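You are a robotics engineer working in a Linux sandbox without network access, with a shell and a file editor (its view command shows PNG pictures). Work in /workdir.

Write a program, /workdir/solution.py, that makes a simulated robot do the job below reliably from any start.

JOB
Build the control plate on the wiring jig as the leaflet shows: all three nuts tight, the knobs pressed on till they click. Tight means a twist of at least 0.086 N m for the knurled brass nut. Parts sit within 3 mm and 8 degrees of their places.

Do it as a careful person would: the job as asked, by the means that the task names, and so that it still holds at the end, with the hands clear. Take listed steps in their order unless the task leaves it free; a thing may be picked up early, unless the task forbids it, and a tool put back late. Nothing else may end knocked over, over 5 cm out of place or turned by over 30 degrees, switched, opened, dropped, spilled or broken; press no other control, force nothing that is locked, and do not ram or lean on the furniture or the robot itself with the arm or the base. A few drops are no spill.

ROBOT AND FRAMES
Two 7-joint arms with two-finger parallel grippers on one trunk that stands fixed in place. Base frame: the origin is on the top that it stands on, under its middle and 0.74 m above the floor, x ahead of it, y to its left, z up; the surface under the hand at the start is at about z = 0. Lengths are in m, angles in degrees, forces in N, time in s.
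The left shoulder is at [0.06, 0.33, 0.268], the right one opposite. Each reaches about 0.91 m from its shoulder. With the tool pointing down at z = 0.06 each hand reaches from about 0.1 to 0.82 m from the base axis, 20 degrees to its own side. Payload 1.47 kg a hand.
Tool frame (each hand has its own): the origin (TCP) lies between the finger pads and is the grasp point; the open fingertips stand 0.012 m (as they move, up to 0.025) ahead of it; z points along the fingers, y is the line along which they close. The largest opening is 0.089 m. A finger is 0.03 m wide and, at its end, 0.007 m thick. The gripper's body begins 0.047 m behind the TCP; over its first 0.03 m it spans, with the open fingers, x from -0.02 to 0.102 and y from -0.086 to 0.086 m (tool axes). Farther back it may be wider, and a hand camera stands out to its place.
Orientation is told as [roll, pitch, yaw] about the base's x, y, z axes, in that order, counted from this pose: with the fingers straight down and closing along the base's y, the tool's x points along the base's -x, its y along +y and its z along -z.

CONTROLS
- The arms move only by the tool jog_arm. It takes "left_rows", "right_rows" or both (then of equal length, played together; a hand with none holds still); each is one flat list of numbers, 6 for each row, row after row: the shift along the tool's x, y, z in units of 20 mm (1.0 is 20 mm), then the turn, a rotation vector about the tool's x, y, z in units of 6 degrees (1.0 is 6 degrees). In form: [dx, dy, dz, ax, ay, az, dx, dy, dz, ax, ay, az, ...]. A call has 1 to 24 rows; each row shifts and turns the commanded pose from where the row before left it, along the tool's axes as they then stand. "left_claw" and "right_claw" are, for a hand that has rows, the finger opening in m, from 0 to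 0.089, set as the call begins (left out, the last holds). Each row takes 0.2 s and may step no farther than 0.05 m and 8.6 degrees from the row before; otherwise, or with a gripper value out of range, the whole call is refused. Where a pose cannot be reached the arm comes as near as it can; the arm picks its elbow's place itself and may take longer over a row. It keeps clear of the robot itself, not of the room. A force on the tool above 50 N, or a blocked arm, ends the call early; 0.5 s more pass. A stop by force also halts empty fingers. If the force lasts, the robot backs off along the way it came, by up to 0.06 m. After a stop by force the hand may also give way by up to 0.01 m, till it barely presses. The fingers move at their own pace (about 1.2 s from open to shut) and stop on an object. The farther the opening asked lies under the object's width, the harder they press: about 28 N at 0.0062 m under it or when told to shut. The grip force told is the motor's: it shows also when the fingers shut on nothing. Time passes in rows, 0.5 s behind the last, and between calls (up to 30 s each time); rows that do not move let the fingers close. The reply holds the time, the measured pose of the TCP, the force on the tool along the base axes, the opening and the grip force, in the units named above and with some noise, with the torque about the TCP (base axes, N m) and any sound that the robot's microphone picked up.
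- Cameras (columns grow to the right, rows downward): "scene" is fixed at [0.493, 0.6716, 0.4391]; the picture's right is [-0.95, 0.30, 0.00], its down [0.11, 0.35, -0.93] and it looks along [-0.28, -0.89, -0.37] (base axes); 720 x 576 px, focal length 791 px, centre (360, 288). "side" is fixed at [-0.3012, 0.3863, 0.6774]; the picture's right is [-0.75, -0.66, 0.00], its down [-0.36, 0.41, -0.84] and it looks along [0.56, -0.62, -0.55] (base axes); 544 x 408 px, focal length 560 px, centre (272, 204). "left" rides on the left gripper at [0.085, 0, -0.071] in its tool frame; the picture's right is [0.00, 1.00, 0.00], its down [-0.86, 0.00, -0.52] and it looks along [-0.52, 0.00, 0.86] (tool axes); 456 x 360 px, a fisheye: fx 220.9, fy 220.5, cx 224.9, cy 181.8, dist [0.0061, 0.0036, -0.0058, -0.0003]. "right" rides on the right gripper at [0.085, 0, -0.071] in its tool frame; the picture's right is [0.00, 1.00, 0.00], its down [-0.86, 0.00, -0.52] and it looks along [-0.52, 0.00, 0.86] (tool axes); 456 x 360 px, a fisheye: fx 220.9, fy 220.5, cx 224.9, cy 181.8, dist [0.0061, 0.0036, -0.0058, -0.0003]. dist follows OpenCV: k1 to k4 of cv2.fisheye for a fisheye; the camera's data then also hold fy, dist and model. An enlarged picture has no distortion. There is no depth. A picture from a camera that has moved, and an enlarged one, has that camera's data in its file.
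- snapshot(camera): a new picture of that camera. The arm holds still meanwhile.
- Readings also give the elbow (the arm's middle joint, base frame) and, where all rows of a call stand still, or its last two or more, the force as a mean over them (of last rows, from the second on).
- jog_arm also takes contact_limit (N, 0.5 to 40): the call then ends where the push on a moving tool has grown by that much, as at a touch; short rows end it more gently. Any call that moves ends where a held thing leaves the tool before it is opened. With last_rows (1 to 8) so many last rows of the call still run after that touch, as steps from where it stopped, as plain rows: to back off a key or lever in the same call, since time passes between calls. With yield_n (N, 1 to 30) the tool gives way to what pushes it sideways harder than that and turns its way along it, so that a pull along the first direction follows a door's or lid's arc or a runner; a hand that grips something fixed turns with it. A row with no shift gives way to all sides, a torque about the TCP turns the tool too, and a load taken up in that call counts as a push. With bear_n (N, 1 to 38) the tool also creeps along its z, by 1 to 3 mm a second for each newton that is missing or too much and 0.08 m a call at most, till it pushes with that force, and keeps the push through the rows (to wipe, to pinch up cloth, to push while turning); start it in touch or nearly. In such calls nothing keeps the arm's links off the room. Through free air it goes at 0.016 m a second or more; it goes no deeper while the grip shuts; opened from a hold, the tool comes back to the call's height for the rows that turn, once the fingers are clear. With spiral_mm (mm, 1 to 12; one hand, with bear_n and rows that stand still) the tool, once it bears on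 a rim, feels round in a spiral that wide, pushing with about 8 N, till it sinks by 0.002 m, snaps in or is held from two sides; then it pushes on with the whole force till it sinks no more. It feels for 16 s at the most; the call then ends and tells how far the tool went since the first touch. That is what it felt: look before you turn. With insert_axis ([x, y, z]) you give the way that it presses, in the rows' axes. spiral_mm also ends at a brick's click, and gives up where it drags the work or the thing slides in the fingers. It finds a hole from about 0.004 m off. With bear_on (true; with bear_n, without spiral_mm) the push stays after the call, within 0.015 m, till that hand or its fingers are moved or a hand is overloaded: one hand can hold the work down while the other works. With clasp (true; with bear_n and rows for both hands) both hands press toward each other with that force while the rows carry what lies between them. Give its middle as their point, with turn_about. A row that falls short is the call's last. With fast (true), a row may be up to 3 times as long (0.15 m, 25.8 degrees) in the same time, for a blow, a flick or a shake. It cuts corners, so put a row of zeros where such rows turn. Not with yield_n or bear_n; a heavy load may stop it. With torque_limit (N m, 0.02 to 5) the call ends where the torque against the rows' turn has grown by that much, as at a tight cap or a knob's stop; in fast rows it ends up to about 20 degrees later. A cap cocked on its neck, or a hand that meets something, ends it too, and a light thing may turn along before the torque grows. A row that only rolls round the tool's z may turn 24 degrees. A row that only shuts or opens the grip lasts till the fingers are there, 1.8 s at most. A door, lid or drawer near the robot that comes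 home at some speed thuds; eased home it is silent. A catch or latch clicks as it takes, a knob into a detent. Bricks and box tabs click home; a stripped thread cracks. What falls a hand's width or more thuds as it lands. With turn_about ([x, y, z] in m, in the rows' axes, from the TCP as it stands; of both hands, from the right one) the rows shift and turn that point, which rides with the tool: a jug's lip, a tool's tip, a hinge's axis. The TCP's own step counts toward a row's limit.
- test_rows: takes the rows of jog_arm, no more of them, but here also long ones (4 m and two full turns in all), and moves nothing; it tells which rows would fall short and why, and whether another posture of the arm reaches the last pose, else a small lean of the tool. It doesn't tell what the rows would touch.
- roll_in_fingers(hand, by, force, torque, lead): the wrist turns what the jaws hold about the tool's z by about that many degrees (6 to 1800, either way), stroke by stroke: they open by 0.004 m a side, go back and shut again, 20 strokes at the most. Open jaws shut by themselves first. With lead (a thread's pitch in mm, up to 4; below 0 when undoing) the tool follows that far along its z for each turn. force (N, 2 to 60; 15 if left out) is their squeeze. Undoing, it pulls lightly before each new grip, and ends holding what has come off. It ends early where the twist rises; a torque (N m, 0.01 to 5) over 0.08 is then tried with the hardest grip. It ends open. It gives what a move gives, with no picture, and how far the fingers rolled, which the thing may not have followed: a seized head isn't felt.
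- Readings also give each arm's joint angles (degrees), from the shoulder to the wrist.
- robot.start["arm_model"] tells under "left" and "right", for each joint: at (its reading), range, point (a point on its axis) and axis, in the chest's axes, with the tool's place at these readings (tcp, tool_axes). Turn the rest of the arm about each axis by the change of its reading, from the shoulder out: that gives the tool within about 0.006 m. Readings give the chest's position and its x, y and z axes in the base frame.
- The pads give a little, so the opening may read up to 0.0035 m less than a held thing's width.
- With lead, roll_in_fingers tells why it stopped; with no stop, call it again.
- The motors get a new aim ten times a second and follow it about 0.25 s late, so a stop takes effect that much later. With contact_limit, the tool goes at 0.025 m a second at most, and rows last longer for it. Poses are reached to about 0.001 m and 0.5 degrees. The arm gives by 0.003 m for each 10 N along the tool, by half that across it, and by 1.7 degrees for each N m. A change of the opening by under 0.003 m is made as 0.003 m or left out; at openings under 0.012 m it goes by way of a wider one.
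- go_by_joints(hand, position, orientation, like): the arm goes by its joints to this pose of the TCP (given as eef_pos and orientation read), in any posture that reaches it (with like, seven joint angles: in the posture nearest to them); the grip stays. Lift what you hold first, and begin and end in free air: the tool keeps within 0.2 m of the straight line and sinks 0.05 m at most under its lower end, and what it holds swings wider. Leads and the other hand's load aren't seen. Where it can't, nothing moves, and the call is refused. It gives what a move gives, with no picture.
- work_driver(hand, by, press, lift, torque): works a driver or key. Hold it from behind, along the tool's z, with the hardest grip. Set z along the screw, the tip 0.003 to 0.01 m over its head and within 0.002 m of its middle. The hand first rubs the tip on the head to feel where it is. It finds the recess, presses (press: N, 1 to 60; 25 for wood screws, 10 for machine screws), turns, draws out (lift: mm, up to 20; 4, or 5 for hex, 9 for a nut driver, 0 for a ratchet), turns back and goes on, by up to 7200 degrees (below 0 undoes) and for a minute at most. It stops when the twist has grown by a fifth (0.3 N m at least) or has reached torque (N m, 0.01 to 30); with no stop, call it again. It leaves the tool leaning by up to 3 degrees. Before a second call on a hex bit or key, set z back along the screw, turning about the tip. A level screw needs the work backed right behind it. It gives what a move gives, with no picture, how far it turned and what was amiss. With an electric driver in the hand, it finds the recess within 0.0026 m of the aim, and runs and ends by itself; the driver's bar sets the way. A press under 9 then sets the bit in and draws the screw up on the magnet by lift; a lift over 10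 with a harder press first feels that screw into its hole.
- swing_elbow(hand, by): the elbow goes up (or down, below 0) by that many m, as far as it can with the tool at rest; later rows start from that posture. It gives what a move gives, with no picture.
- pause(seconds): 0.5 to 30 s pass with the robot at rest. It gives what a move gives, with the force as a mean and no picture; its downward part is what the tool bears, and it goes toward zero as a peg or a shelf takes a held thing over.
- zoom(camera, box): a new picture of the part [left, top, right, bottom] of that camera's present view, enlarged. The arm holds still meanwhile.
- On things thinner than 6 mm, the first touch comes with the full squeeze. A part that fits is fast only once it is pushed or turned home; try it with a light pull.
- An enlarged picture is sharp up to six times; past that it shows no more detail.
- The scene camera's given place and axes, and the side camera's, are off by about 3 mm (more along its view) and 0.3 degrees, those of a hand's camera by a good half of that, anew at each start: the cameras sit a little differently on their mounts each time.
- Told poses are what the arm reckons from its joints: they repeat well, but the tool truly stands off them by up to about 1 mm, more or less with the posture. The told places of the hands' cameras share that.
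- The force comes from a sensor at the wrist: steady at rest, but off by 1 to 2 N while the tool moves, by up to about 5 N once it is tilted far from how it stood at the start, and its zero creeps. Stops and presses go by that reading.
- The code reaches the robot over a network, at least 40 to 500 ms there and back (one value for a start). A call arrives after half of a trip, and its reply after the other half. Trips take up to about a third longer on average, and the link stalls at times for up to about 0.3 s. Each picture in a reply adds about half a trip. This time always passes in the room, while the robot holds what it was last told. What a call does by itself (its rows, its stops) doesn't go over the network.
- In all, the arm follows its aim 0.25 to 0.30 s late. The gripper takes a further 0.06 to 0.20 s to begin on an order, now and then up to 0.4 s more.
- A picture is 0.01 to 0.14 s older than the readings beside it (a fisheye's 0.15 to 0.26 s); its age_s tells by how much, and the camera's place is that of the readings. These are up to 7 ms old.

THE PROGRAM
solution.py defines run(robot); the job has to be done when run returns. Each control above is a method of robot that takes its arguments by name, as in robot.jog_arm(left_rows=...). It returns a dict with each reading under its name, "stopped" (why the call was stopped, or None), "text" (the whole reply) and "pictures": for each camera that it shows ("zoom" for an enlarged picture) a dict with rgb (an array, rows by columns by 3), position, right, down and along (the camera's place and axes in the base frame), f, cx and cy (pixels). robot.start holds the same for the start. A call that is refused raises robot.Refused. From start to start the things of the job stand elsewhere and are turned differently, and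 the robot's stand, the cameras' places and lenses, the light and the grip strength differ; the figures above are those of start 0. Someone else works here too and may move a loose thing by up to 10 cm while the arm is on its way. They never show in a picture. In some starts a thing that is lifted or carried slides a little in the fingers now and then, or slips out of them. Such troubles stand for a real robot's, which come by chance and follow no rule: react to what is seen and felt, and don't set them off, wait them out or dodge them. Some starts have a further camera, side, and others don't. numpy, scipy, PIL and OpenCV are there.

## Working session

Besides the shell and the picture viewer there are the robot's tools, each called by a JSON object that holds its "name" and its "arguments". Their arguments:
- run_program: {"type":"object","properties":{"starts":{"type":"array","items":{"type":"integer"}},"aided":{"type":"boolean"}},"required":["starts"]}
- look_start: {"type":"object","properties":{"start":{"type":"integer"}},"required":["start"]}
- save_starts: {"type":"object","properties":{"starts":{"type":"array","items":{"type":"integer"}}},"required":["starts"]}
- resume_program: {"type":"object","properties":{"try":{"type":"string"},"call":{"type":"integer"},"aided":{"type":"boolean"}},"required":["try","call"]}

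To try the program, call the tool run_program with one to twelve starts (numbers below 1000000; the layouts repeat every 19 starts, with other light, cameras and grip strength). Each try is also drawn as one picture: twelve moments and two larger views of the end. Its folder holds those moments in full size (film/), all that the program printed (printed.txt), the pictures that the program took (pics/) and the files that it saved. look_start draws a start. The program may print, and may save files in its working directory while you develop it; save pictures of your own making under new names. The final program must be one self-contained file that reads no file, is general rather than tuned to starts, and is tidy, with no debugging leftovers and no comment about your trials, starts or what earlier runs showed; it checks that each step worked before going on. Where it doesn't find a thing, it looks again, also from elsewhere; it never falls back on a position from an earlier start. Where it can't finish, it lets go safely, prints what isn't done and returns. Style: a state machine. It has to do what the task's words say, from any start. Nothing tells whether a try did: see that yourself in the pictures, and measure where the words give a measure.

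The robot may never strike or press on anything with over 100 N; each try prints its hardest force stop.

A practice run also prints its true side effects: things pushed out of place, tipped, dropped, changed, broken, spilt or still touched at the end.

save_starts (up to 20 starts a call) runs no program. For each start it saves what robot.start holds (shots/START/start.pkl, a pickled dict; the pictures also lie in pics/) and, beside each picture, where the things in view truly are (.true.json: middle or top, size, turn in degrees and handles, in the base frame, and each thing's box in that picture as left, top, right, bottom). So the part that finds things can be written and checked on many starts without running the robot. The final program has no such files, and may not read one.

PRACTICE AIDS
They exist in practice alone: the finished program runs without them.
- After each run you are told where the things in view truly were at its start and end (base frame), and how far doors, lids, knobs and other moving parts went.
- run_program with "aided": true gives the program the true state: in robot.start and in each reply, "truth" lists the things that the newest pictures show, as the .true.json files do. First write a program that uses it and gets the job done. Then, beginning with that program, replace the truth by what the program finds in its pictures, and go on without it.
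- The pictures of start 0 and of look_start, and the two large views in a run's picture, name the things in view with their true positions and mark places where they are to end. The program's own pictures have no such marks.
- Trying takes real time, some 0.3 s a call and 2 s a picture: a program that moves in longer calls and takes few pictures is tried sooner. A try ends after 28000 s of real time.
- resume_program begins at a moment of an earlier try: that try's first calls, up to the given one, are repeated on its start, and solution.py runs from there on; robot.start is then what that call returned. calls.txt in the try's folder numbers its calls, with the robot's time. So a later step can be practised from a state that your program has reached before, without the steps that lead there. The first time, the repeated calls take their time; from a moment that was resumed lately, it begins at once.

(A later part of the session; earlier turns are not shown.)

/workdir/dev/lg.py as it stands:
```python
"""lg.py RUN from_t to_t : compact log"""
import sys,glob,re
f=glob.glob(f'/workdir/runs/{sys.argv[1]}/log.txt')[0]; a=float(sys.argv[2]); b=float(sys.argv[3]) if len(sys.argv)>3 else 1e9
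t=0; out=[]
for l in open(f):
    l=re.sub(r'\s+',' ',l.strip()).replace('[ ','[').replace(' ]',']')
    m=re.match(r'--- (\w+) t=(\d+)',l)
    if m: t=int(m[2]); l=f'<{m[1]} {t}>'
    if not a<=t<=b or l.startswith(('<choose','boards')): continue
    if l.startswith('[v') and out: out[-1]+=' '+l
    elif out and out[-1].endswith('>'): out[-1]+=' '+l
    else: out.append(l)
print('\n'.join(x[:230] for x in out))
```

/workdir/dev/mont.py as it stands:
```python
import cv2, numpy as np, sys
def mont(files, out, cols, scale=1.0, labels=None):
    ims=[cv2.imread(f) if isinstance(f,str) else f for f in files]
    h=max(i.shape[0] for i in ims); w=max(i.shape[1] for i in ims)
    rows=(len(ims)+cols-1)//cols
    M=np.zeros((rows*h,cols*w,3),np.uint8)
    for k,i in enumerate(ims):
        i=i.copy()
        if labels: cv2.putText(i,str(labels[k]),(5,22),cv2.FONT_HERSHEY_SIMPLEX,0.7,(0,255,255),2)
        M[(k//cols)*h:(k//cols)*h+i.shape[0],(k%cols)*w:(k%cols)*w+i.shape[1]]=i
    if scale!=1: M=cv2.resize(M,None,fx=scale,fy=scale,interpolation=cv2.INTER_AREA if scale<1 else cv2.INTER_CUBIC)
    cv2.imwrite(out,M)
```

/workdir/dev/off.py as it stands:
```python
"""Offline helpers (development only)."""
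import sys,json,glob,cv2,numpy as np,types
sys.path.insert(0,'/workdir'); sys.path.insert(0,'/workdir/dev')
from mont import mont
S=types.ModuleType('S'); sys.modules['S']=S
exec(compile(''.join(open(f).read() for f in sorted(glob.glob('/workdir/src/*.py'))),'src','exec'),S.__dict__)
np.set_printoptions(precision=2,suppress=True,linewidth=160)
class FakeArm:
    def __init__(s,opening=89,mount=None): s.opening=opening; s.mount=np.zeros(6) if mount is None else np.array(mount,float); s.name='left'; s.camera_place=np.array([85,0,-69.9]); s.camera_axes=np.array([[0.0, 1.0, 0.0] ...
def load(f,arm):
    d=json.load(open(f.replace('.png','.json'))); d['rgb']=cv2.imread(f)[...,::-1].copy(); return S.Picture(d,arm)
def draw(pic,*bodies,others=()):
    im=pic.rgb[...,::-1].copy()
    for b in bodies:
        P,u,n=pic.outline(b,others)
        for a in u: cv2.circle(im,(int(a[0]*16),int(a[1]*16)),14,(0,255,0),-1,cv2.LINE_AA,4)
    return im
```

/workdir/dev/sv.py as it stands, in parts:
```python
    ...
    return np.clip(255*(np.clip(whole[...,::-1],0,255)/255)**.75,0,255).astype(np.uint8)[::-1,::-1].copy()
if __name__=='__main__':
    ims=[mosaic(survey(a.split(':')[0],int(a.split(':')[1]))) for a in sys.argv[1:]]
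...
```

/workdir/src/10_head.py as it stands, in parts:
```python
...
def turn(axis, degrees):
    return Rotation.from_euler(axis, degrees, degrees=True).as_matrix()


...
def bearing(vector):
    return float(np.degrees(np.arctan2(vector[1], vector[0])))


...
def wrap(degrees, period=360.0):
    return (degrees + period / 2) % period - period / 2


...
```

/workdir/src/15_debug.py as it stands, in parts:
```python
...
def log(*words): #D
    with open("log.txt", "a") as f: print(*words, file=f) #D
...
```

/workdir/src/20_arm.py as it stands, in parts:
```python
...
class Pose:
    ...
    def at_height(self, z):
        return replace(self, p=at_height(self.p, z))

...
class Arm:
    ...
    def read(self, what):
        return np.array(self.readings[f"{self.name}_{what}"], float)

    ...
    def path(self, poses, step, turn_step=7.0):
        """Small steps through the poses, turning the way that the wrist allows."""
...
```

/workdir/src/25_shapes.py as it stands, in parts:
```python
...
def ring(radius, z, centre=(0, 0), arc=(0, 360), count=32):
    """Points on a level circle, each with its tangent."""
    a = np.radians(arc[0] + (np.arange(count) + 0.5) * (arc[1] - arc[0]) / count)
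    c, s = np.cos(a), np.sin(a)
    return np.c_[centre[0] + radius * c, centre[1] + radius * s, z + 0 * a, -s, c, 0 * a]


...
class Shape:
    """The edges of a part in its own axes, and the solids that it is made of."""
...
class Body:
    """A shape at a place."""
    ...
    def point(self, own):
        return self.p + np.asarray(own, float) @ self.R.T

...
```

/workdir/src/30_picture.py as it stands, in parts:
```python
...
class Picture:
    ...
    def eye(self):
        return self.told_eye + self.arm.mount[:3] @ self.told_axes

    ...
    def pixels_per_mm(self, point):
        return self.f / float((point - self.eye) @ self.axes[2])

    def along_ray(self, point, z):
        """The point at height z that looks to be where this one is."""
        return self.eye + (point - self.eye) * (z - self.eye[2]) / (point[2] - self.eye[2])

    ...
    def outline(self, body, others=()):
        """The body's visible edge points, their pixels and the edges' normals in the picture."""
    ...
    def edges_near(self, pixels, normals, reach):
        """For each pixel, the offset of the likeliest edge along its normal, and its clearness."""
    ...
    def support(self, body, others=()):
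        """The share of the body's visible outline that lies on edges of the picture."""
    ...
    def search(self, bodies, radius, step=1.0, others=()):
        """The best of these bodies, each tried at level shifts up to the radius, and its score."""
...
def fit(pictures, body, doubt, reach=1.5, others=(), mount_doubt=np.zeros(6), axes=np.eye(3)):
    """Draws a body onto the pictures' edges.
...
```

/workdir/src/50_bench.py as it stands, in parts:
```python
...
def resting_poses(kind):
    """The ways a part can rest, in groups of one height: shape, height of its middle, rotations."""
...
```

View /workdir/view/m1.png

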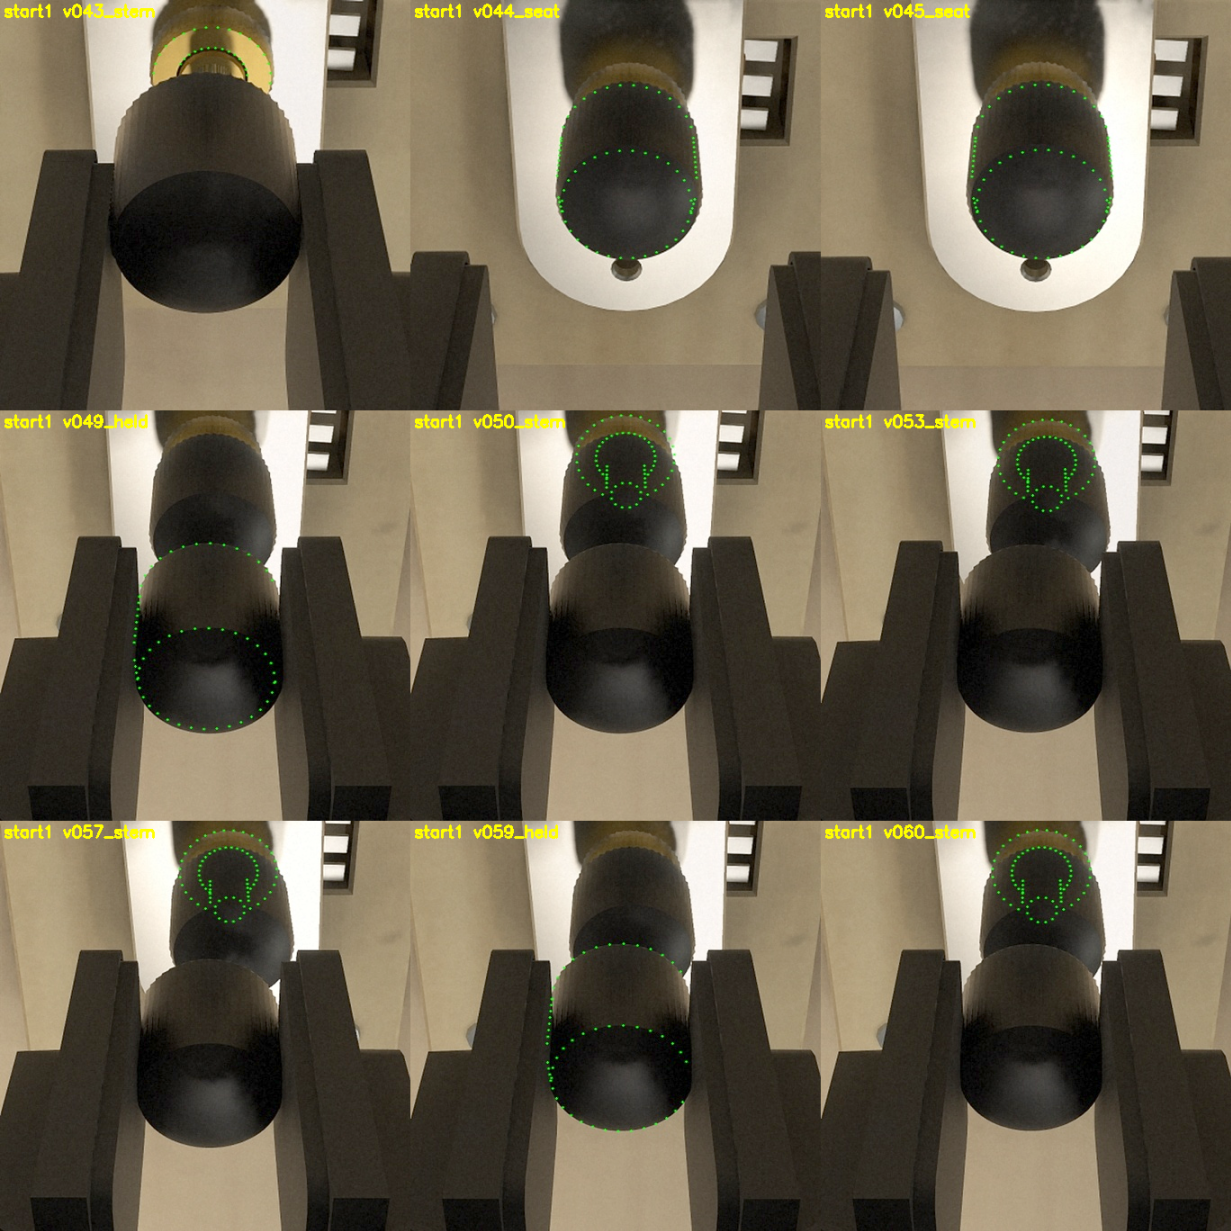

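```bash
cd /workdir; cat > dev/idx.py <<'EOF'
"""Maps overlays to the zoom pictures they were drawn on, and to their log lines."""
import glob,cv2,numpy as np,re,os,pickle
def index(run):
    d=f'/workdir/runs/{run}'; c=d+'/idx.pkl'
    if os.path.exists(c): return pickle.load(open(c,'rb'))
    Z=sorted(glob.glob(d+'/pics/*_zoom.png')); small=np.array([cv2.resize(cv2.imread(z),(32,32),interpolation=cv2.INTER_AREA).astype(float) for z in Z])
    L=open(d+'/log.txt').read().splitlines(); out={}
    for f in sorted(glob.glob(d+'/v*.jpg')):
        n=int(os.path.basename(f)[1:4]); s=cv2.resize(cv2.imread(f),(32,32),interpolation=cv2.INTER_AREA).astype(float)
        k=np.median(abs(small-s).reshape(len(Z),-1),1)+0.2*np.mean(abs(small-s).reshape(len(Z),-1),1)
        i=[j for j,l in enumerate(L) if f'[v{n:03d}]' in l][0]
        out[n]=(Z[int(k.argmin())],L[i-1].strip())
    jig=[l for l in L if l.startswith('jig ')][-1]
    g=re.findall(r'\[([^\]]*)\]',jig); mount=np.r_[np.fromstring(g[2],sep=' '),np.radians(np.fromstring(g[3],sep=' '))]
    r=dict(views=out,mount=mount,jig=np.fromstring(g[0],sep=' '),jigyaw=float(re.search(r'\] (-?[\d.]+) s',jig)[1]))
    pickle.dump(r,open(c,'wb')); return r
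EOF
python3 - <<'EOF'
import sys; sys.path.insert(0,'/workdir/dev')
from idx import *
for s in (0,1,5,12,15):
    r=index(f'022_start{s}'); print(s,r['mount'])
    for n,(z,l) in r['views'].items():
        if 'look knob' in l: print('  ',n,z.split('/')[-1],l[:120])
EOF
```

```text
0 [-0.00000000e+00 -1.10000000e+00 -3.40000000e+00 -0.00000000e+00
 -1.74532925e-03 -0.00000000e+00]
   39 528_zoom.png look knob upright [ 415.9 -124.1    9. ] moved [-1.6 -0.2  0. ] yaw 0 floor 0.0 s0.64
   44 566_zoom.png look knob inverted [180.2 -90.4   9. ] moved [-0.9 -2.   0. ] yaw 0 floor 0.0 s0.65
   45 570_zoom.png look knob inverted [180.9 -86.6   9. ] moved [0.7 3.8 0. ] yaw 0 floor 0.0 s0.69
   46 586_zoom.png look knob lying [461.4 181.7   9.3] moved [ 1.7  2.  -0. ] yaw 1 floor 0.0 s0.78
   47 594_zoom.png look knob lying [463.2 182.1   9.3] moved [1.8 0.5 0. ] yaw 1 floor 0.0 s0.84
   52 681_zoom.png look knob lying [462.7 181.    9.3] moved [ 1.5  0.1 -0. ] yaw 1 floor 0.0 s0.76
   53 687_zoom.png look knob lying [463.2 182.    9.3] moved [0.5 1.1 0. ] yaw 1 floor 0.0 s0.84
   54 704_zoom.png look knob lying [182.9 -82.5   9.3] moved [ 2.7 -2.7  0.3] yaw -59 floor 0.0 s0.65
   55 721_zoom.png look knob upright [179.1 -77.1   9. ] moved [-0.7  3.8 -0.3] yaw 0 floor 0.0 s0.66
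   60 754_zoom.png look knob inverted [ 461.  -348.6    9. ] moved [-0.2 -1.3  0. ] yaw 0 floor 0.0 s0.64
   61 758_zoom.png look knob upright [ 460.8 -347.5    9. ] moved [-0.2  1.1  0. ] yaw 0 floor 0.0 s0.64
   62 762_zoom.png look knob upright [ 460.5 -346.7    9. ] moved [-0.3  0.8  0. ] yaw 0 floor 0.0 s0.64
   63 783_zoom.png look knob lying [183.7 -82.9   9.3] moved [ 2.7 -2.6  0.3] yaw -59 floor 0.0 s0.65
   64 802_zoom.png look knob lying [181.3 -80.    9.3] moved [ 0.7  0.5 -0. ] yaw -59 floor 0.0 s0.66
   65 822_zoom.png look knob lying [181.8 -79.5   9.3] moved [ 0.6  0.4 -0. ] yaw -59 floor 0.0 s0.64
   66 842_zoom.png look knob upright [179.8 -76.8   9. ] moved [-1.   3.1 -0.3] yaw 0 floor 0.0 s0.65
1 [-0.1         1.6         0.4         0.00349066  0.00174533  0.00174533]
   33 451_zoom.png look knob upright [ 246.2 -134.7    9. ] moved [-1.   1.1  0. ] yaw 0 floor 0.0 s0.70
   38 487_zoom.png look knob inverted [427.7  37.5   9. ] moved [-1.   0.8  0. ] yaw 0 floor 0.0 s0.92
   39 507_zoom.png look knob inverted [ 225.4 -284.8   23. ] moved [-2.   0.2  0. ] yaw 0 floor 14.0 s0.63
   40 511_zoom.png look knob upright [ 227.1 -283.9   23. ] moved [1.7 0.9 0. ] yaw 0 floor 14.0 s0.73
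   41 516_zoom.png look knob upright [ 228.1 -283.9   23. ] moved [ 0.9 -0.   0. ] yaw 0 floor 14.0 s0.61
   47 594_zoom.png look knob lying [442.3 141.2   9.3] moved [-1.2  1.5 -0. ] yaw 121 floor 0.0 s0.83
   48 617_zoom.png look knob upright [180.4 -81.3   9. ] moved [ 0.2 -0.4  0. ] yaw 0 floor 0.0 s0.66
   51 647_zoom.png look knob upright [179.5 -78.9   9. ] moved [-0.7  0.9  0. ] yaw 0 floor 0.0 s0.66
   54 679_zoom.png look knob lying [181.4 -80.3   9.3] moved [0.6 0.1 0.3] yaw -59 floor 0.0 s0.67
   55 699_zoom.png look knob upright [179.4 -78.6   9. ] moved [-1.3  1.6 -0.3] yaw 0 floor 0.0 s0.67
   58 737_zoom.png look knob upright [179.  -80.7   9. ] moved [-0.5 -0.   0. ] yaw 0 floor 0.0 s0.67
5 [ 2.00000000e+00 -2.00000000e-01  5.00000000e-01  0.00000000e+00
  0.00000000e+00  1.74532925e-03]
   46 641_zoom.png look knob lying [217.6 -10.3   9.3] moved [ 0.  -2.8  0.3] yaw -91 floor 0.0 s0.65
   47 646_zoom.png look knob upright [217.5  -9.1   9. ] moved [-0.1  1.3 -0.3] yaw 0 floor 0.0 s0.75
   48 650_zoom.png look knob upright [216.8  -9.3   9. ] moved [-0.7 -0.2  0. ] yaw 0 floor 0.0 s0.69
   59 795_zoom.png look knob upright [ 218.1 -323.6    9. ] moved [0.2 0.6 0. ] yaw 0 floor 0.0 s0.65
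   60 815_zoom.png look knob upright [ 263.7 -353.5    9. ] moved [-0.3 -0.2  0. ] yaw 0 floor 0.0 s0.71
   63 876_zoom.png look knob inverted [457.3 178.8   9. ] moved [-1.4 -2.2  0. ] yaw 0 floor 0.0 s0.71
   64 880_zoom.png look knob upright [458.2 181.    9. ] moved [0.9 2.2 0. ] yaw 0 floor 0.0 s0.68
   65 884_zoom.png look knob inverted [457. 179.   9.] moved [-1.1 -2.   0. ] yaw 0 floor 0.0 s0.67
   66 888_zoom.png look knob upright [458.3 181.    9. ] moved [1.3 2.  0. ] yaw 0 floor 0.0 s0.69
   67 892_zoom.png look knob inverted [457. 179.   9.] moved [-1.3 -2.   0. ] yaw 0 floor 0.0 s0.71
   70 944_zoom.png look knob inverted [457. 179.   9.] moved [-1.8 -2.6  0. ] yaw 0 floor 0.0 s0.62
   71 948_zoom.png look knob upright [458.1 181.1   9. ] moved [1.2 2.  0. ] yaw 0 floor 0.0 s0.72
   72 952_zoom.png look knob inverted [457.  179.2   9. ] moved [-1.2 -1.9  0. ] yaw 0 floor 0.0 s0.67
   73 956_zoom.png look knob upright [458.6 180.8   9. ] moved [1.6 1.6 0. ] yaw 0 floor 0.0 s0.68
   74 960_zoom.png look knob inverted [457.2 179.1   9. ] moved [-1.4 -1.7  0. ] yaw 0 floor 0.0 s0.67
12 [-0.1  2.4  2.  -0.   0.   0. ]
   27 338_zoom.png look knob lying [306.2 -67.7   9.3] moved [-1. -0. -0.] yaw -155 floor 0.0 s0.87
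   28 450_zoom.png look knob lying [306.1 -67.4   9.3] moved [ 0.3 -1.1  0.3] yaw -155 floor 0.0 s0.89
   29 563_zoom.png look knob lying [306.  -67.6   9.3] moved [-0.1 -1.5  0.3] yaw -155 floor 0.0 s0.87
   30 676_zoom.png look knob lying [308.6 -66.6   9.3] moved [ 2.6 -0.3  0.3] yaw 20 floor 0.0 s0.62
15 [-4.00000000e-01 -1.20000000e+00 -2.50000000e+00 -1.74532925e-03
  1.74532925e-03  0.00000000e+00]
   13 229_zoom.png look knob inverted [376.8 -40.2  25.4] moved [-2.1 -0.4  0. ] yaw 0 floor 16.4 s0.70
   14 233_zoom.png look knob inverted [377.9 -37.3  25.4] moved [1. 3. 0.] yaw 0 floor 16.4 s0.73
   34 498_zoom.png look knob upright [ 124.5 -216.7    9. ] moved [-0.3  1.5  0. ] yaw 0 floor 0.0 s0.73
   35 523_zoom.png look knob upright [220.6  60.    9. ] moved [-0.  -0.6  0. ] yaw 0 floor 0.0 s0.65
   40 562_zoom.png look knob inverted [ 407.7 -271.4    9. ] moved [-0.3 -0.8 -0. ] yaw 0 floor 0.0 s0.70
   41 566_zoom.png look knob upright [ 406.9 -269.5    9. ] moved [-0.8  2.   0. ] yaw 0 floor 0.0 s0.68
   42 571_zoom.png look knob lying [ 408.2 -272.     9.3] moved [ 1.4 -2.5  0.3] yaw -74 floor 0.0 s0.66
   43 591_zoom.png look knob lying [220.2  60.1   9.3] moved [ 0.2 -0.1 -0. ] yaw -60 floor 0.0 s0.69
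   44 611_zoom.png look knob lying [220.3  60.6   9.3] moved [ 0.1  0.4 -0. ] yaw -58 floor 0.0 s0.66
   45 628_zoom.png look knob lying [220.1  60.5   9.3] moved [-0.3  0.5 -0. ] yaw -58 floor 0.0 s0.70
   46 644_zoom.png look knob upright [219.1  62.9   9. ] moved [-1.   2.9 -0.3] yaw 0 floor 0.0 s0.65
   53 734_zoom.png look knob lying [384.6 116.8   9.3] moved [ 0.4 -0.9 -0. ] yaw -90 floor 0.0 s0.81
   54 755_zoom.png look knob lying [282.7  58.1   9.3] moved [ 2.1 -3.   0.3] yaw -60 floor 0.0 s0.66
   55 776_zoom.png look knob lying [281.1  60.1   9.3] moved [ 0.5 -0.5 -0. ] yaw -58 floor 0.0 s0.67
   56 794_zoom.png look knob upright [278.6  63.9   9. ] moved [-1.8  3.4 -0.3] yaw 0 floor 0.0 s0.68
```

```bash
cd /workdir; cat > dev/raw.py <<'EOF'
"""raw.py RUN:overlay ... : raw zoom pictures behind the overlays, centre-cropped and brightened"""
import sys; sys.path.insert(0,'/workdir/dev')
from idx import *
ims=[]; cols=3; crop=0; gamma=0.55
for a in sys.argv[1:]:
    if a.startswith('-c'): cols=int(a[2:]); continue
    if a.startswith('-k'): crop=int(a[2:]); continue
    if a.startswith('-g'): gamma=float(a[2:]); continue
    r,n=a.split(':'); z,_=index(r)['views'][int(n)]; im=cv2.imread(z)
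    if crop: im=im[crop:-crop,crop:-crop]
    im=cv2.resize(im,(440,440),interpolation=cv2.INTER_CUBIC); im=np.clip(255*(im/255.)**gamma,0,255).astype(np.uint8)
    cv2.putText(im,a,(4,18),0,.6,(0,0,255),2); ims.append(im)
while len(ims)%cols: ims.append(ims[0]*0)
cv2.imwrite('/workdir/view/m1.png',np.vstack([np.hstack(ims[i:i+cols]) for i in range(0,len(ims),cols)]))
EOF
python3 dev/raw.py -k90 022_start1:33 022_start1:38 022_start1:47 022_start0:44 022_start0:47 022_start12:27 022_start12:30 022_start15:53 022_start15:14
```

```text
(no output)
```

View /workdir/view/m1.png

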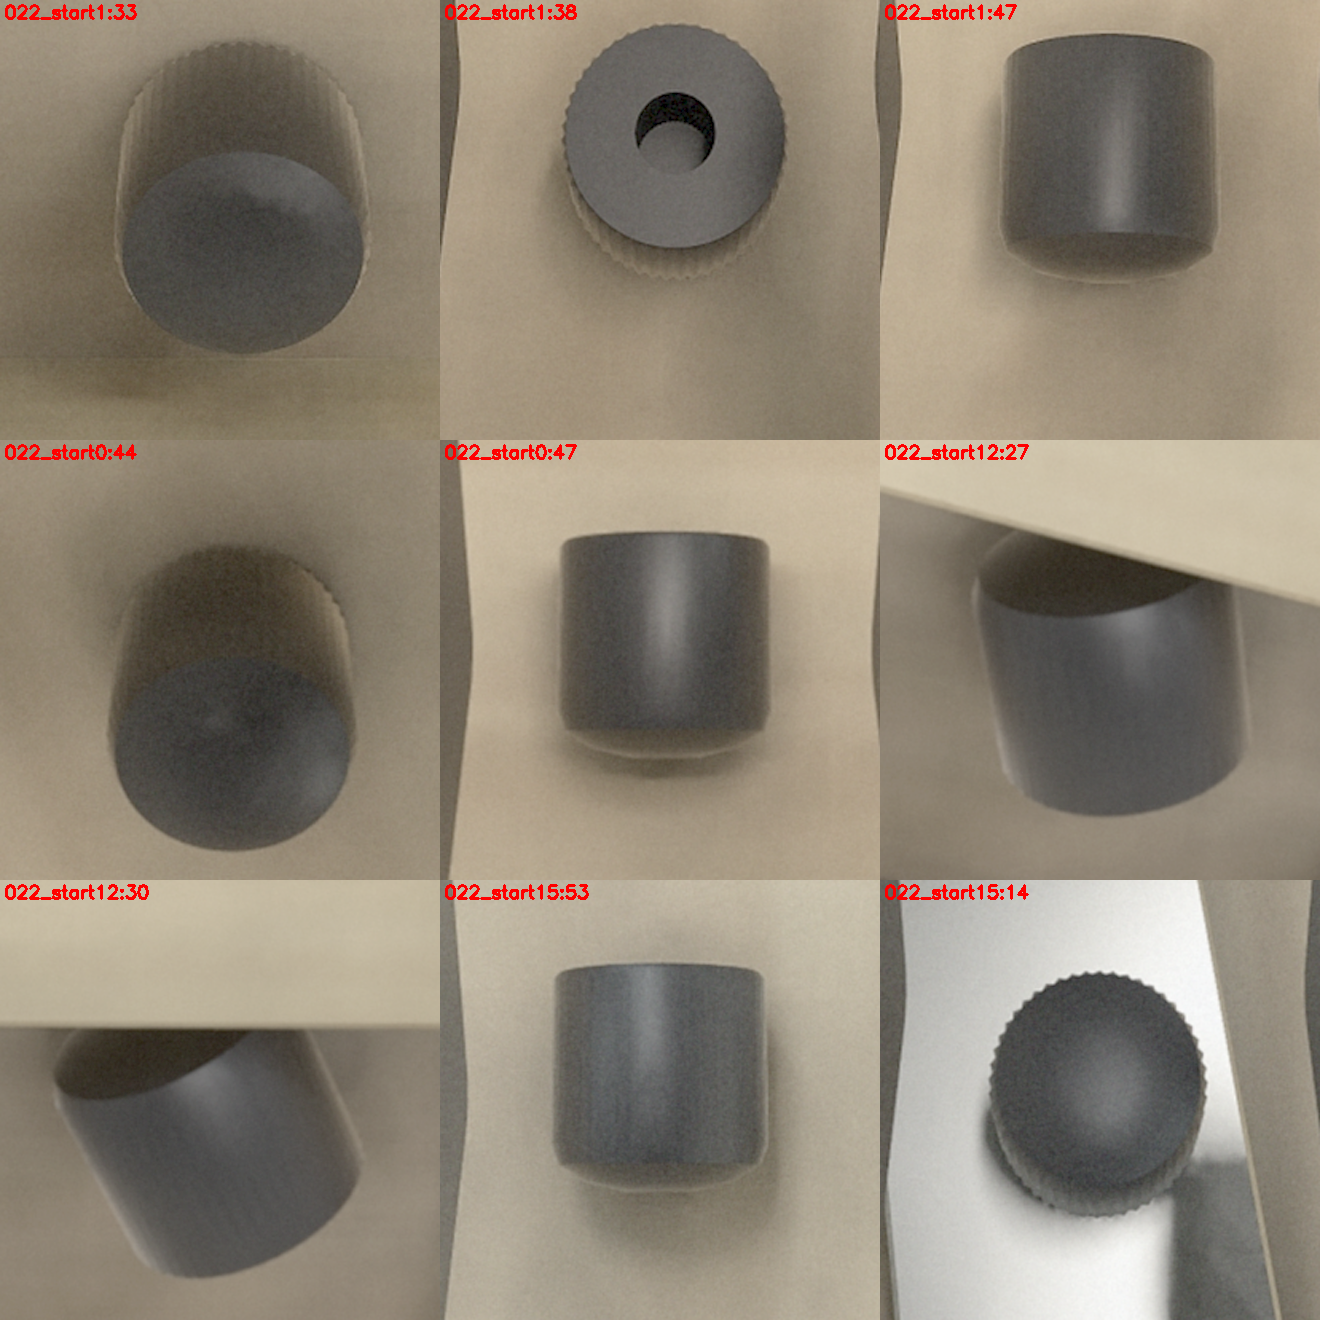

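```bash
cd /workdir; cat > dev/kn.py <<'EOF'
import sys; sys.path.insert(0,'/workdir/dev')
from idx import *
from off import *
LAB={0:dict(upright=[39,44,45,54,55,60,61,62,63,64,65,66],lying=[46,47,52,53]),
     1:dict(upright=[33,39,40,41,48,51,54,55,58],inverted=[38],lying=[47]),
     5:dict(upright=[46,47,48,59,60,63,64,65,66]),
     12:dict(lying=[27,28,29,30]),
     15:dict(upright=[13,14,34,35,40,41,42,43,44,45,46,54,55,56],lying=[53])}
def cases():
    out=[]
    for s,d in LAB.items():
        r=index(f'022_start{s}')
        for post,ns in d.items():
            for n in ns:
                z,l=r['views'][n]; p=np.fromstring(re.search(r'\[([^\]]*)\]',l)[1],sep=' '); floor=float(re.search(r'floor ([\d.]+)',l)[1]); yaw=float(re.search(r'yaw (-?\d+)',l)[1])
                if (s,n)==(12,30): yaw=-155
                pic=load(z,FakeArm(28.7,r['mount'])); jig=S.Body(S.JIG,r['jig'],S.turn('z',r['jigyaw']))
                out.append(dict(name=f'{s}:{n}',post=post,p=p,floor=floor,yaw=yaw,pic=pic,jig=jig))
    return out
def knob(r=9.35,zs=14.,rr=8.9,zr=15.7,top=18.,rb=9.35,rh=3.3):
    R=(rr**2+(top-zr)**2)/(2*(top-zr)); h=lambda x: top-R+np.sqrt(R*R-x*x)
    return S.Shape([S.ring(rb,0),S.ring(rh,0,count=24),S.ring(rr,zr),S.ring(r,zs)][:3],[(r,0.5,r,zs),(rr-.3,h(rr-.3),5.5,h(5.5)),(5.5,h(5.5),0.5,top)],[(r,0,zs),(rr,zs,zr),(5.5,zr,h(5.5))])
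EOF
cat > dev/kfit.py <<'EOF'
from kn import *
from multiprocessing import Pool
C=cases()
def body(c,sh):
    R={'upright':np.eye(3),'inverted':S.turn('x',180),'lying':S.turn('z',c['yaw'])@S.turn('y',90)}[c['post']]
    return S.Body(sh,S.at_height(c['p'],c['floor']+(9.35 if c['post']=='lying' else 9))-9*R[:,2],R)
for c in C:
    b,_=c['pic'].search([body(c,knob())],6,0.6,[c['jig']]); c['p']=b.point([0,0,9])
def score(a):
    sh=knob(**a); out=[]
    for c in C:
        b=S.fit([c['pic']],body(c,sh),[2,2,0.5,0,0,8*(c['post']=='lying')],reach=0.8,others=[c['jig']])
        P,px,n=c['pic'].outline(b,[c['jig']]); k=c['pic'].pixels_per_mm(b.p); off,cl=c['pic'].edges_near(px,n,0.5*k)
        out.append(np.mean(cl*np.exp(-0.5*(off/(0.15*k))**2))*(3 if c['post']!='upright' else 1))
    return np.mean(out)
a=dict(r=9.35,zs=14.,rr=8.9,zr=15.7,top=18.,rb=9.35,rh=3.3)
with Pool(8) as P:
  for it in range(2):
    for k,st in dict(rr=.12,zr=.2,r=.1,rb=.1,top=.25,zs=.5,rh=.1).items():
        T=[{**a,k:a[k]+st*d} for d in range(-3,4)]; s=P.map(score,T); a=T[int(np.argmax(s))]; print(k,np.round(s,3),round(a[k],2),flush=True)
print(a)
EOF
nproc; cd dev; time OMP_NUM_THREADS=1 python3 kfit.py
```

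```text
2
rr [0.8  0.85 0.95 0.95 0.87 0.82 0.8 ] 8.78
zr [0.84 0.87 0.91 0.95 0.99 1.01 0.98] 16.1
r [0.96 1.01 1.01 1.01 0.99 0.94 0.9 ] 9.25
rb [1.04 1.02 1.02 1.01 1.   0.98 0.96] 9.05
top [1.04 1.03 1.03 1.04 1.05 1.04 1.04] 18.25
zs [1.06 1.05 1.05 1.05 1.05 1.05 1.04] 12.5
rh [1.05 1.05 1.05 1.06 1.05 1.05 1.04] 3.3
rr [0.86 0.88 0.96 1.06 1.03 0.93 0.89] 8.78
zr [0.91 0.93 0.99 1.06 1.07 1.02 0.99] 16.3
r [0.95 0.99 1.04 1.07 1.07 1.03 0.95] 9.35
rb [1.05 1.06 1.06 1.07 1.04 1.01 0.98] 9.05
top [1.05 1.05 1.06 1.07 1.07 1.06 1.07] 18.5
zs [1.07 1.07 1.07 1.07 1.07 1.07 1.07] 13.5
rh [1.06 1.07 1.07 1.07 1.07 1.06 1.06] 3.3
{'r': 9.35, 'zs': 13.5, 'rr': 8.780000000000001, 'zr': 16.299999999999997, 'top': 18.5, 'rb': 9.049999999999999, 'rh': 3.3}
real	0m24.206s
user	0m43.789s
sys	0m0.647s
```

```bash
cd /workdir; cat > dev/krec.py <<'EOF'
from kn import *
C=cases()
def hyps(c,sh):
    pic=c['pic']; others=[c['jig']]; out={}
    step=max(0.6,1.6/pic.pixels_per_mm(c['p']))
    for (_,middle,rot),name in zip(S.resting_poses('knob'),('upright','inverted','lying')):
        centre=pic.along_ray(c['p'],c['floor']+middle)
        groups=[rot] if name!='lying' else [[R for R in rot if abs(S.wrap(S.bearing(R[:,2])-c['yaw']))<90],[R for R in rot if abs(S.wrap(S.bearing(R[:,2])-c['yaw']))>=90]]
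        for gi,g in enumerate(groups):
            b,_=pic.search([S.Body(sh,centre-9*R[:,2],R) for R in g],12,step,others)
            b=S.fit([pic],b,[2,2,0,0,0,8*(len(rot)>1)],others=others); out[name[:3]+'+'*gi]=(pic.support(b,others),b)
    return out
if __name__=='__main__':
  sh=knob(r=9.33,zs=13.5,rr=8.8,zr=16.2,top=18.3,rb=9.15)
  for c in C:
    h=hyps(c,sh); best=max(h,key=lambda k:h[k][0])
    hole=c['pic'].support(S.replace(h['inv'][1],shape=S.Shape([S.ring(3.3,0,count=24)],cylinders=[(9,0,16)])))
    print(c['name'].ljust(6),c['post'][:3],' '.join(f'{k} {v[0]:.2f}' for k,v in h.items()),f'hole {hole:.2f}','' if best==c['post'][:3] else 'WRONG',round(c['pic'].pixels_per_mm(c['p']),1))
EOF
cd dev; time python3 krec.py
```

```text
0:39   upr upr 0.81 inv 0.62 lyi 0.57 lyi+ 0.61 hole 0.34  8.0
0:44   upr upr 0.80 inv 0.63 lyi 0.56 lyi+ 0.59 hole 0.42  8.1
0:45   upr upr 0.78 inv 0.67 lyi 0.50 lyi+ 0.52 hole 0.47  7.1
0:54   upr upr 0.83 inv 0.59 lyi 0.60 lyi+ 0.51 hole 0.35  8.1
0:55   upr upr 0.82 inv 0.60 lyi 0.63 lyi+ 0.57 hole 0.28  7.9
0:60   upr upr 0.86 inv 0.63 lyi 0.61 lyi+ 0.46 hole 0.29  7.4
0:61   upr upr 0.80 inv 0.57 lyi 0.46 lyi+ 0.50 hole 0.37  7.0
0:62   upr upr 0.85 inv 0.62 lyi 0.60 lyi+ 0.49 hole 0.24  7.4
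0:63   upr upr 0.84 inv 0.63 lyi 0.66 lyi+ 0.57 hole 0.42  8.2
0:64   upr upr 0.81 inv 0.61 lyi 0.61 lyi+ 0.52 hole 0.37  8.0
0:65   upr upr 0.84 inv 0.62 lyi 0.62 lyi+ 0.55 hole 0.35  8.0
0:66   upr upr 0.82 inv 0.59 lyi 0.62 lyi+ 0.52 hole 0.24  8.0
0:46   lyi upr 0.58 inv 0.52 lyi 0.94 lyi+ 0.74 hole 0.27  7.0
0:47   lyi upr 0.48 inv 0.55 lyi 0.87 lyi+ 0.65 hole 0.50  7.1
0:52   lyi upr 0.52 inv 0.38 lyi 0.88 lyi+ 0.72 hole 0.40  7.1
0:53   lyi upr 0.53 inv 0.54 lyi 0.84 lyi+ 0.67 hole 0.47  7.1
1:33   upr upr 0.89 inv 0.66 lyi 0.62 lyi+ 0.64 hole 0.34  8.2
1:39   upr upr 0.90 inv 0.69 lyi 0.56 lyi+ 0.58 hole 0.38  8.6
1:40   upr upr 0.94 inv 0.68 lyi 0.47 lyi+ 0.51 hole 0.36  7.2
1:41   upr upr 0.87 inv 0.66 lyi 0.57 lyi+ 0.58 hole 0.41  8.5
1:48   upr upr 0.85 inv 0.64 lyi 0.59 lyi+ 0.60 hole 0.37  8.3
1:51   upr upr 0.87 inv 0.65 lyi 0.64 lyi+ 0.58 hole 0.26  8.2
1:54   upr upr 0.87 inv 0.64 lyi 0.60 lyi+ 0.55 hole 0.35  8.3
1:55   upr upr 0.86 inv 0.63 lyi 0.61 lyi+ 0.53 hole 0.32  8.2
1:58   upr upr 0.85 inv 0.63 lyi 0.57 lyi+ 0.58 hole 0.36  8.3
1:38   inv upr 0.61 inv 0.94 lyi 0.50 lyi+ 0.55 hole 0.97  7.1
1:47   lyi upr 0.58 inv 0.59 lyi 0.90 lyi+ 0.63 hole 0.40  7.2
5:46   upr upr 0.88 inv 0.72 lyi 0.65 lyi+ 0.56 hole 0.51  8.3
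5:47   upr upr 0.85 inv 0.64 lyi 0.50 lyi+ 0.53 hole 0.54  7.2
5:48   upr upr 0.85 inv 0.64 lyi 0.58 lyi+ 0.57 hole 0.35  8.2
5:59   upr upr 0.86 inv 0.65 lyi 0.54 lyi+ 0.54 hole 0.30  7.7
5:60   upr upr 0.89 inv 0.68 lyi 0.61 lyi+ 0.67 hole 0.40  8.2
5:63   upr upr 0.87 inv 0.66 lyi 0.54 lyi+ 0.65 hole 0.50  8.3
5:64   upr upr 0.87 inv 0.62 lyi 0.56 lyi+ 0.53 hole 0.74  7.2
5:65   upr upr 0.88 inv 0.66 lyi 0.56 lyi+ 0.62 hole 0.49  8.3
5:66   upr upr 0.89 inv 0.67 lyi 0.57 lyi+ 0.53 hole 0.58  7.2
12:27  lyi upr 0.59 inv 0.45 lyi 0.89 lyi+ 0.65 hole 0.08  8.5
12:28  lyi upr 0.43 inv 0.33 lyi 0.95 lyi+ 0.68 hole 0.06  8.4
12:29  lyi upr 0.41 inv 0.34 lyi 0.93 lyi+ 0.72 hole 0.05  8.5
12:30  lyi upr 0.44 inv 0.35 lyi 0.93 lyi+ 0.74 hole 0.10  8.4
15:13  upr upr 0.86 inv 0.72 lyi 0.55 lyi+ 0.61 hole 0.47  8.1
15:14  upr upr 0.81 inv 0.79 lyi 0.58 lyi+ 0.53 hole 0.51  7.1
15:34  upr upr 0.84 inv 0.63 lyi 0.70 lyi+ 0.61 hole 0.26  8.8
15:35  upr upr 0.88 inv 0.65 lyi 0.61 lyi+ 0.59 hole 0.36  8.0
15:40  upr upr 0.88 inv 0.70 lyi 0.60 lyi+ 0.63 hole 0.43  8.1
15:41  upr upr 0.89 inv 0.65 lyi 0.52 lyi+ 0.51 hole 0.42  7.0
15:42  upr upr 0.87 inv 0.71 lyi 0.69 lyi+ 0.57 hole 0.51  8.2
15:43  upr upr 0.85 inv 0.64 lyi 0.61 lyi+ 0.57 hole 0.36  8.1
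15:44  upr upr 0.84 inv 0.65 lyi 0.64 lyi+ 0.56 hole 0.38  8.1
15:45  upr upr 0.87 inv 0.66 lyi 0.66 lyi+ 0.60 hole 0.44  8.1
15:46  upr upr 0.87 inv 0.66 lyi 0.58 lyi+ 0.56 hole 0.49  8.0
15:54  upr upr 0.85 inv 0.61 lyi 0.61 lyi+ 0.55 hole 0.38  8.2
15:55  upr upr 0.86 inv 0.62 lyi 0.62 lyi+ 0.57 hole 0.43  8.1
15:56  upr upr 0.88 inv 0.64 lyi 0.64 lyi+ 0.58 hole 0.40  8.0
15:53  lyi upr 0.52 inv 0.51 lyi 0.87 lyi+ 0.62 hole 0.35  7.1
real	0m20.305s
user	0m19.382s
sys	0m1.052s
```

```bash
cd /workdir; grep -n "TROUBLE" runs/022_start5/log.txt | cut -c1-100; python3 dev/lg.py 022_start5 380 700 | grep -v -E "^(pot|nut|knob|plate) " | cut -c1-200 | head -40; echo; python3 dev/lg.py 022_start5 1050 1330 | grep -v -E "^(pot|nut|knob|plate) (upr|lyi|inv)"| cut -c1-200 | tail -42
```

```text
51:TROUBLE in approach: the pot is no longer at [110. -21.  19.]
154:TROUBLE in roll: the nut did not come tight
218:TROUBLE in fit_nut: the left arm was stopped: stopped in row 15 (left hand): the held thing left
286:TROUBLE in fit_knob: the knob is not on the shaft
308:TROUBLE in press: the knob did not click
346:TROUBLE in fit_knob: the left arm was stopped: stopped in row 1 (left hand): the held thing left
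374:TROUBLE in approach: the looks at the knob do not agree
402:TROUBLE in approach: the looks at the knob do not agree
<approach 419> grasp left nut [318.8 -285.1 40.6] yaw 75 tilt 0 open 26.4 cost 5.4
look nut upright [317.8 -283.6 24.] moved [-1. 1.6 7.] yaw 0 floor 21.0 s0.92 [v023]
grasp left nut [317.8 -283.6 47.6] yaw 75 tilt 0 open 26.4 cost 0.0
<take 424> at grasp off [0.2 0.3 0.5]
width 16.7
<fit_nut 435> held [1.2 -1. 27.1] moved [0.9 -1. -0.] lean 0.3 yaw 131.4 s0.94 [v024]
stem [-0.7 -0.6 0.] s0.86 [v025]
lowered to 36.9 touch True off [0.3 -0.8]
spiral to 34.2 off [0.2 0.6] None
<tighten 472> shaft s0.86
seated? nut 0 off [-1.4 -0.8 4.1] lean 0.0 yaw 179.9 s0.96 [v026]
<roll 486> rolled 1180.0 at [-1.3 0. 57.8] yaw -74 None
rolled 900.0 at [-2.2 0.8 57.6] yaw -74 None
rolled 84.0 at [-2.7 0.5 60.4] yaw 17 the grip shut on nothing
shaft s0.57
seated? nut 0 off [0.6 5.2 3.9] lean 0.0 yaw 179.9 s0.46 [v027]
TROUBLE in roll: the nut did not come tight
<recover 640> shaft s0.81
seated? nut 0 off [-1.5 -0.4 -0.6] lean 0.0 yaw 179.9 s0.89 [v028]
shaft s0.43
seated? nut -1 off [-5.9 -4.9 8.9] lean 0.0 yaw 179.9 s0.42 [v029]
shaft s0.41
seated? nut 1 off [-6.3 -5.2 9.4] lean 0.0 yaw 179.9 s0.38 [v030]
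<survey 653> <take_stock 696> knob upright [218.4 -324.2 9.] yaw 0 floor 0.0 s0.86
<tighten 696> shaft s0.85
seated? nut 0 off [-2.6 -0.3 0.1] lean 0.0 yaw 179.9 s0.93 [v031]

<straighten 1210> seated? plate 0 off [-2.3 -0.8 -0.] lean 0.2 yaw 0.1 s0.67 [v043]
seated? plate 0 off [-1.1 -1.1 -0.] lean 0.1 yaw 0.1 s0.68 [v044]
seated? plate 0 off [-1.2 -0.8 -0.] lean 0.0 yaw 0.1 s0.69 [v045]
<approach 1254> grasp left knob [217.6 -7.5 30.] yaw 90 tilt 0 open 28.7 cost 0.0
look knob lying [217.6 -10.3 9.3] moved [0. -2.8 0.3] yaw -91 floor 0.0 s0.65 [v046]
grasp left knob [217.4 -22. 29.6] yaw -91 tilt 50 open 28.7 cost 4.1
look knob upright [217.5 -9.1 9.] moved [-0.1 1.3 -0.3] yaw 0 floor 0.0 s0.75 [v047]
grasp left knob [217.5 -9.1 30.] yaw 225 tilt 0 open 28.7 cost 0.1
look knob upright [216.8 -9.3 9.] moved [-0.7 -0.2 0.] yaw 0 floor 0.0 s0.69 [v048]
grasp left knob [216.8 -9.3 30.] yaw 225 tilt 0 open 28.7 cost 0.0
<take 1278> at grasp off [-0.4 0.1 0.]
width 18.3
<fit_knob 1289> held [0. 0.5 29.9] moved [-0.2 0.5 0.] lean 0.9 yaw -134.9 s0.68 [v049]
stem [-1.9 -0.8 0.] s0.92 [v050]
lowered to 45.7 touch True off [0.3 0.2]
spiral to 37.6 off [-0.4 0.7] stopped in row 3 (left hand): it sank and bears again, or is held from two sides; the commanded pose is now the measured one
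seated? knob 0 off [-2.6 -0.2 -0.] lean 0.0 yaw 0.0 s0.53 [v051]
TROUBLE in fit_knob: the knob is not on the shaft
<recover 1307> seated? knob 0 off [-2.6 0.1 0.] lean 0.0 yaw 0.0 s0.55 [v052]
seated? knob -1 off [3.9 -3.3 -0.] lean 0.0 yaw 0.0 s0.44 [v053]
seated? knob 1 off [3.8 -2.6 0.] lean 0.0 yaw 0.0 s0.45 [v054]
<survey 1318>
```

```bash
cd /workdir; grep -n -E "knob top|pressed|TROUBLE|lowered to [34][0-9]|spiral to [34]|seated\? knob" runs/022_start15/log.txt | tail -42 | cut -c1-220
```

```text
104:  lowered to 39.5 touch False off [0.1 0.3]
124:  lowered to 34.0 touch True off [ 0.2 -0. ]
147:  lowered to 34.1 touch True off [0.2 0.1]
181:  lowered to 34.3 touch True off [0.1 0.7]
221:  lowered to 45.6 touch True off [0.  0.3]
222:  spiral to 37.7 off [-2.3  2.2] stopped in row 3 (left hand): it sank and bears again, or is held from two sides; the commanded pose is now the measured one
223:seated? knob 0 off [-1.7  2.3  0. ] lean 0.0 yaw 0.0 s0.61
227:knob top 56.0 []
228:  pressed 15 54.6 [-1.7  4.2 14.3] ['heard: snap']
229:seated? knob 0 off [-1.3 -0.1  0. ] lean 0.0 yaw 0.0 s0.70
295:  lowered to 46.7 touch True off [ 0.2 -0.6]
296:  spiral to 38.1 off [-1.  1.] stopped in row 3 (left hand): it sank and bears again, or is held from two sides; the commanded pose is now the measured one
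297:seated? knob -1 off [-2.9  0.7  0. ] lean 0.0 yaw 0.0 s0.65
301:knob top 55.9 []
302:  pressed 15 55.4 [-2.2  5.8 15.5] []
303:  pressed 26 55.1 [-3.4  8.6 25.7] []
304:  pressed 38 54.8 [-5.9 14.1 37.7] []
305:  pressed 38 54.7 [-4.5 13.3 36.7] []
306:seated? knob -1 off [-1.2  0.2  0. ] lean 0.0 yaw 0.0 s0.70
308:TROUBLE in press: the knob did not click
310:seated? knob 1 off [ 0.2 -4.6 -0. ] lean 0.0 yaw 0.0 s0.34
318:knob top 54.8 ['heard: snap']
319:seated? knob -1 off [-1.1 -0.   0. ] lean 0.0 yaw 0.0 s0.71
368:  lowered to 45.8 touch True off [-0.3  0.4]
369:  spiral to 38.0 off [-0.3  0.2] stopped in row 3 (left hand): it sank and bears again, or is held from two sides; the commanded pose is now the measured one
370:seated? knob 1 off [-1.1  0.9  0. ] lean 0.0 yaw 0.0 s0.58
374:knob top 56.0 []
375:  pressed 15 55.3 [-2.   5.1 14.7] []
376:  pressed 26 55.2 [-3.8 10.9 26.3] []
377:  pressed 38 54.7 [-5.1 14.9 37.1] []
378:  pressed 38 54.5 [-0.3 -0.1  0.7] []
379:seated? knob 1 off [-0.4 -0.   0. ] lean 0.0 yaw 0.0 s0.69
381:TROUBLE in press: the knob did not click
388:knob top 54.7 []
389:  pressed 15 54.5 [-3.2  5.  16. ] ['heard: snap']
390:seated? knob 1 off [-0.1 -0.4  0. ] lean 0.0 yaw 0.0 s0.69
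```

```bash
cd /workdir; sed -n 286,312p runs/022_start5/log.txt | cut -c1-200 | grep -v "\[v0"; grep -n -i -E "snap|50 N|above|heard" runs/022_start15/calls.txt | head; head -3 runs/022_start15/calls.txt; ls runs/022_start15 | grep -v jpg; cat runs/022_start15/printed.txt
```

```text
TROUBLE in fit_knob: the knob is not on the shaft
--- recover t=1307
seated? knob 0 off [-2.6  0.1  0. ] lean 0.0 yaw 0.0 s0.55
seated? knob -1 off [ 3.9 -3.3 -0. ] lean 0.0 yaw 0.0 s0.44
seated? knob 1 off [ 3.8 -2.6  0. ] lean 0.0 yaw 0.0 s0.45
--- survey t=1318
--- take_stock t=1361
  knob upright [ 218.  -324.2    9. ] yaw 0 floor 0.0 s0.85
  knob upright [ 264.1 -353.2    9. ] yaw 0 floor 0.0 s0.87
  boards [([330.0, 294.0], [40.0, 169.0]), ([370.0, -307.0], [148.0, 113.0])] leaflets [([523.0, -176.0], 4, 223)]
--- choose t=1361
--- press t=1361
knob top 55.7 []
  pressed 15 54.9 [-0.6  5.2 15. ] []
  pressed 26 54.4 [-2.2  8.2 25.5] []
  pressed 38 54.2 [-3.2 15.9 38.6] []
  pressed 38 54.2 [-3.2 16.3 38.7] []
seated? knob 0 off [-2.1 -0.5  0. ] lean 0.0 yaw 0.0 s0.67
TROUBLE in press: the knob did not click
--- recover t=1384
seated? knob -1 off [ 3.9 -3.2  0. ] lean 0.0 yaw 0.0 s0.41
seated? knob 1 off [ 3.9 -2.9  0. ] lean 0.0 yaw 0.0 s0.44
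1 3.5 s jog_arm
2 4.9 s swing_elbow
3 7.6 s jog_arm
calls.txt
film
film.png
idx.pkl
log.txt
pics
printed.txt
solution.py
Trouble in press: the knob did not click
Trouble in press: the knob did not click
The control plate is built.
```

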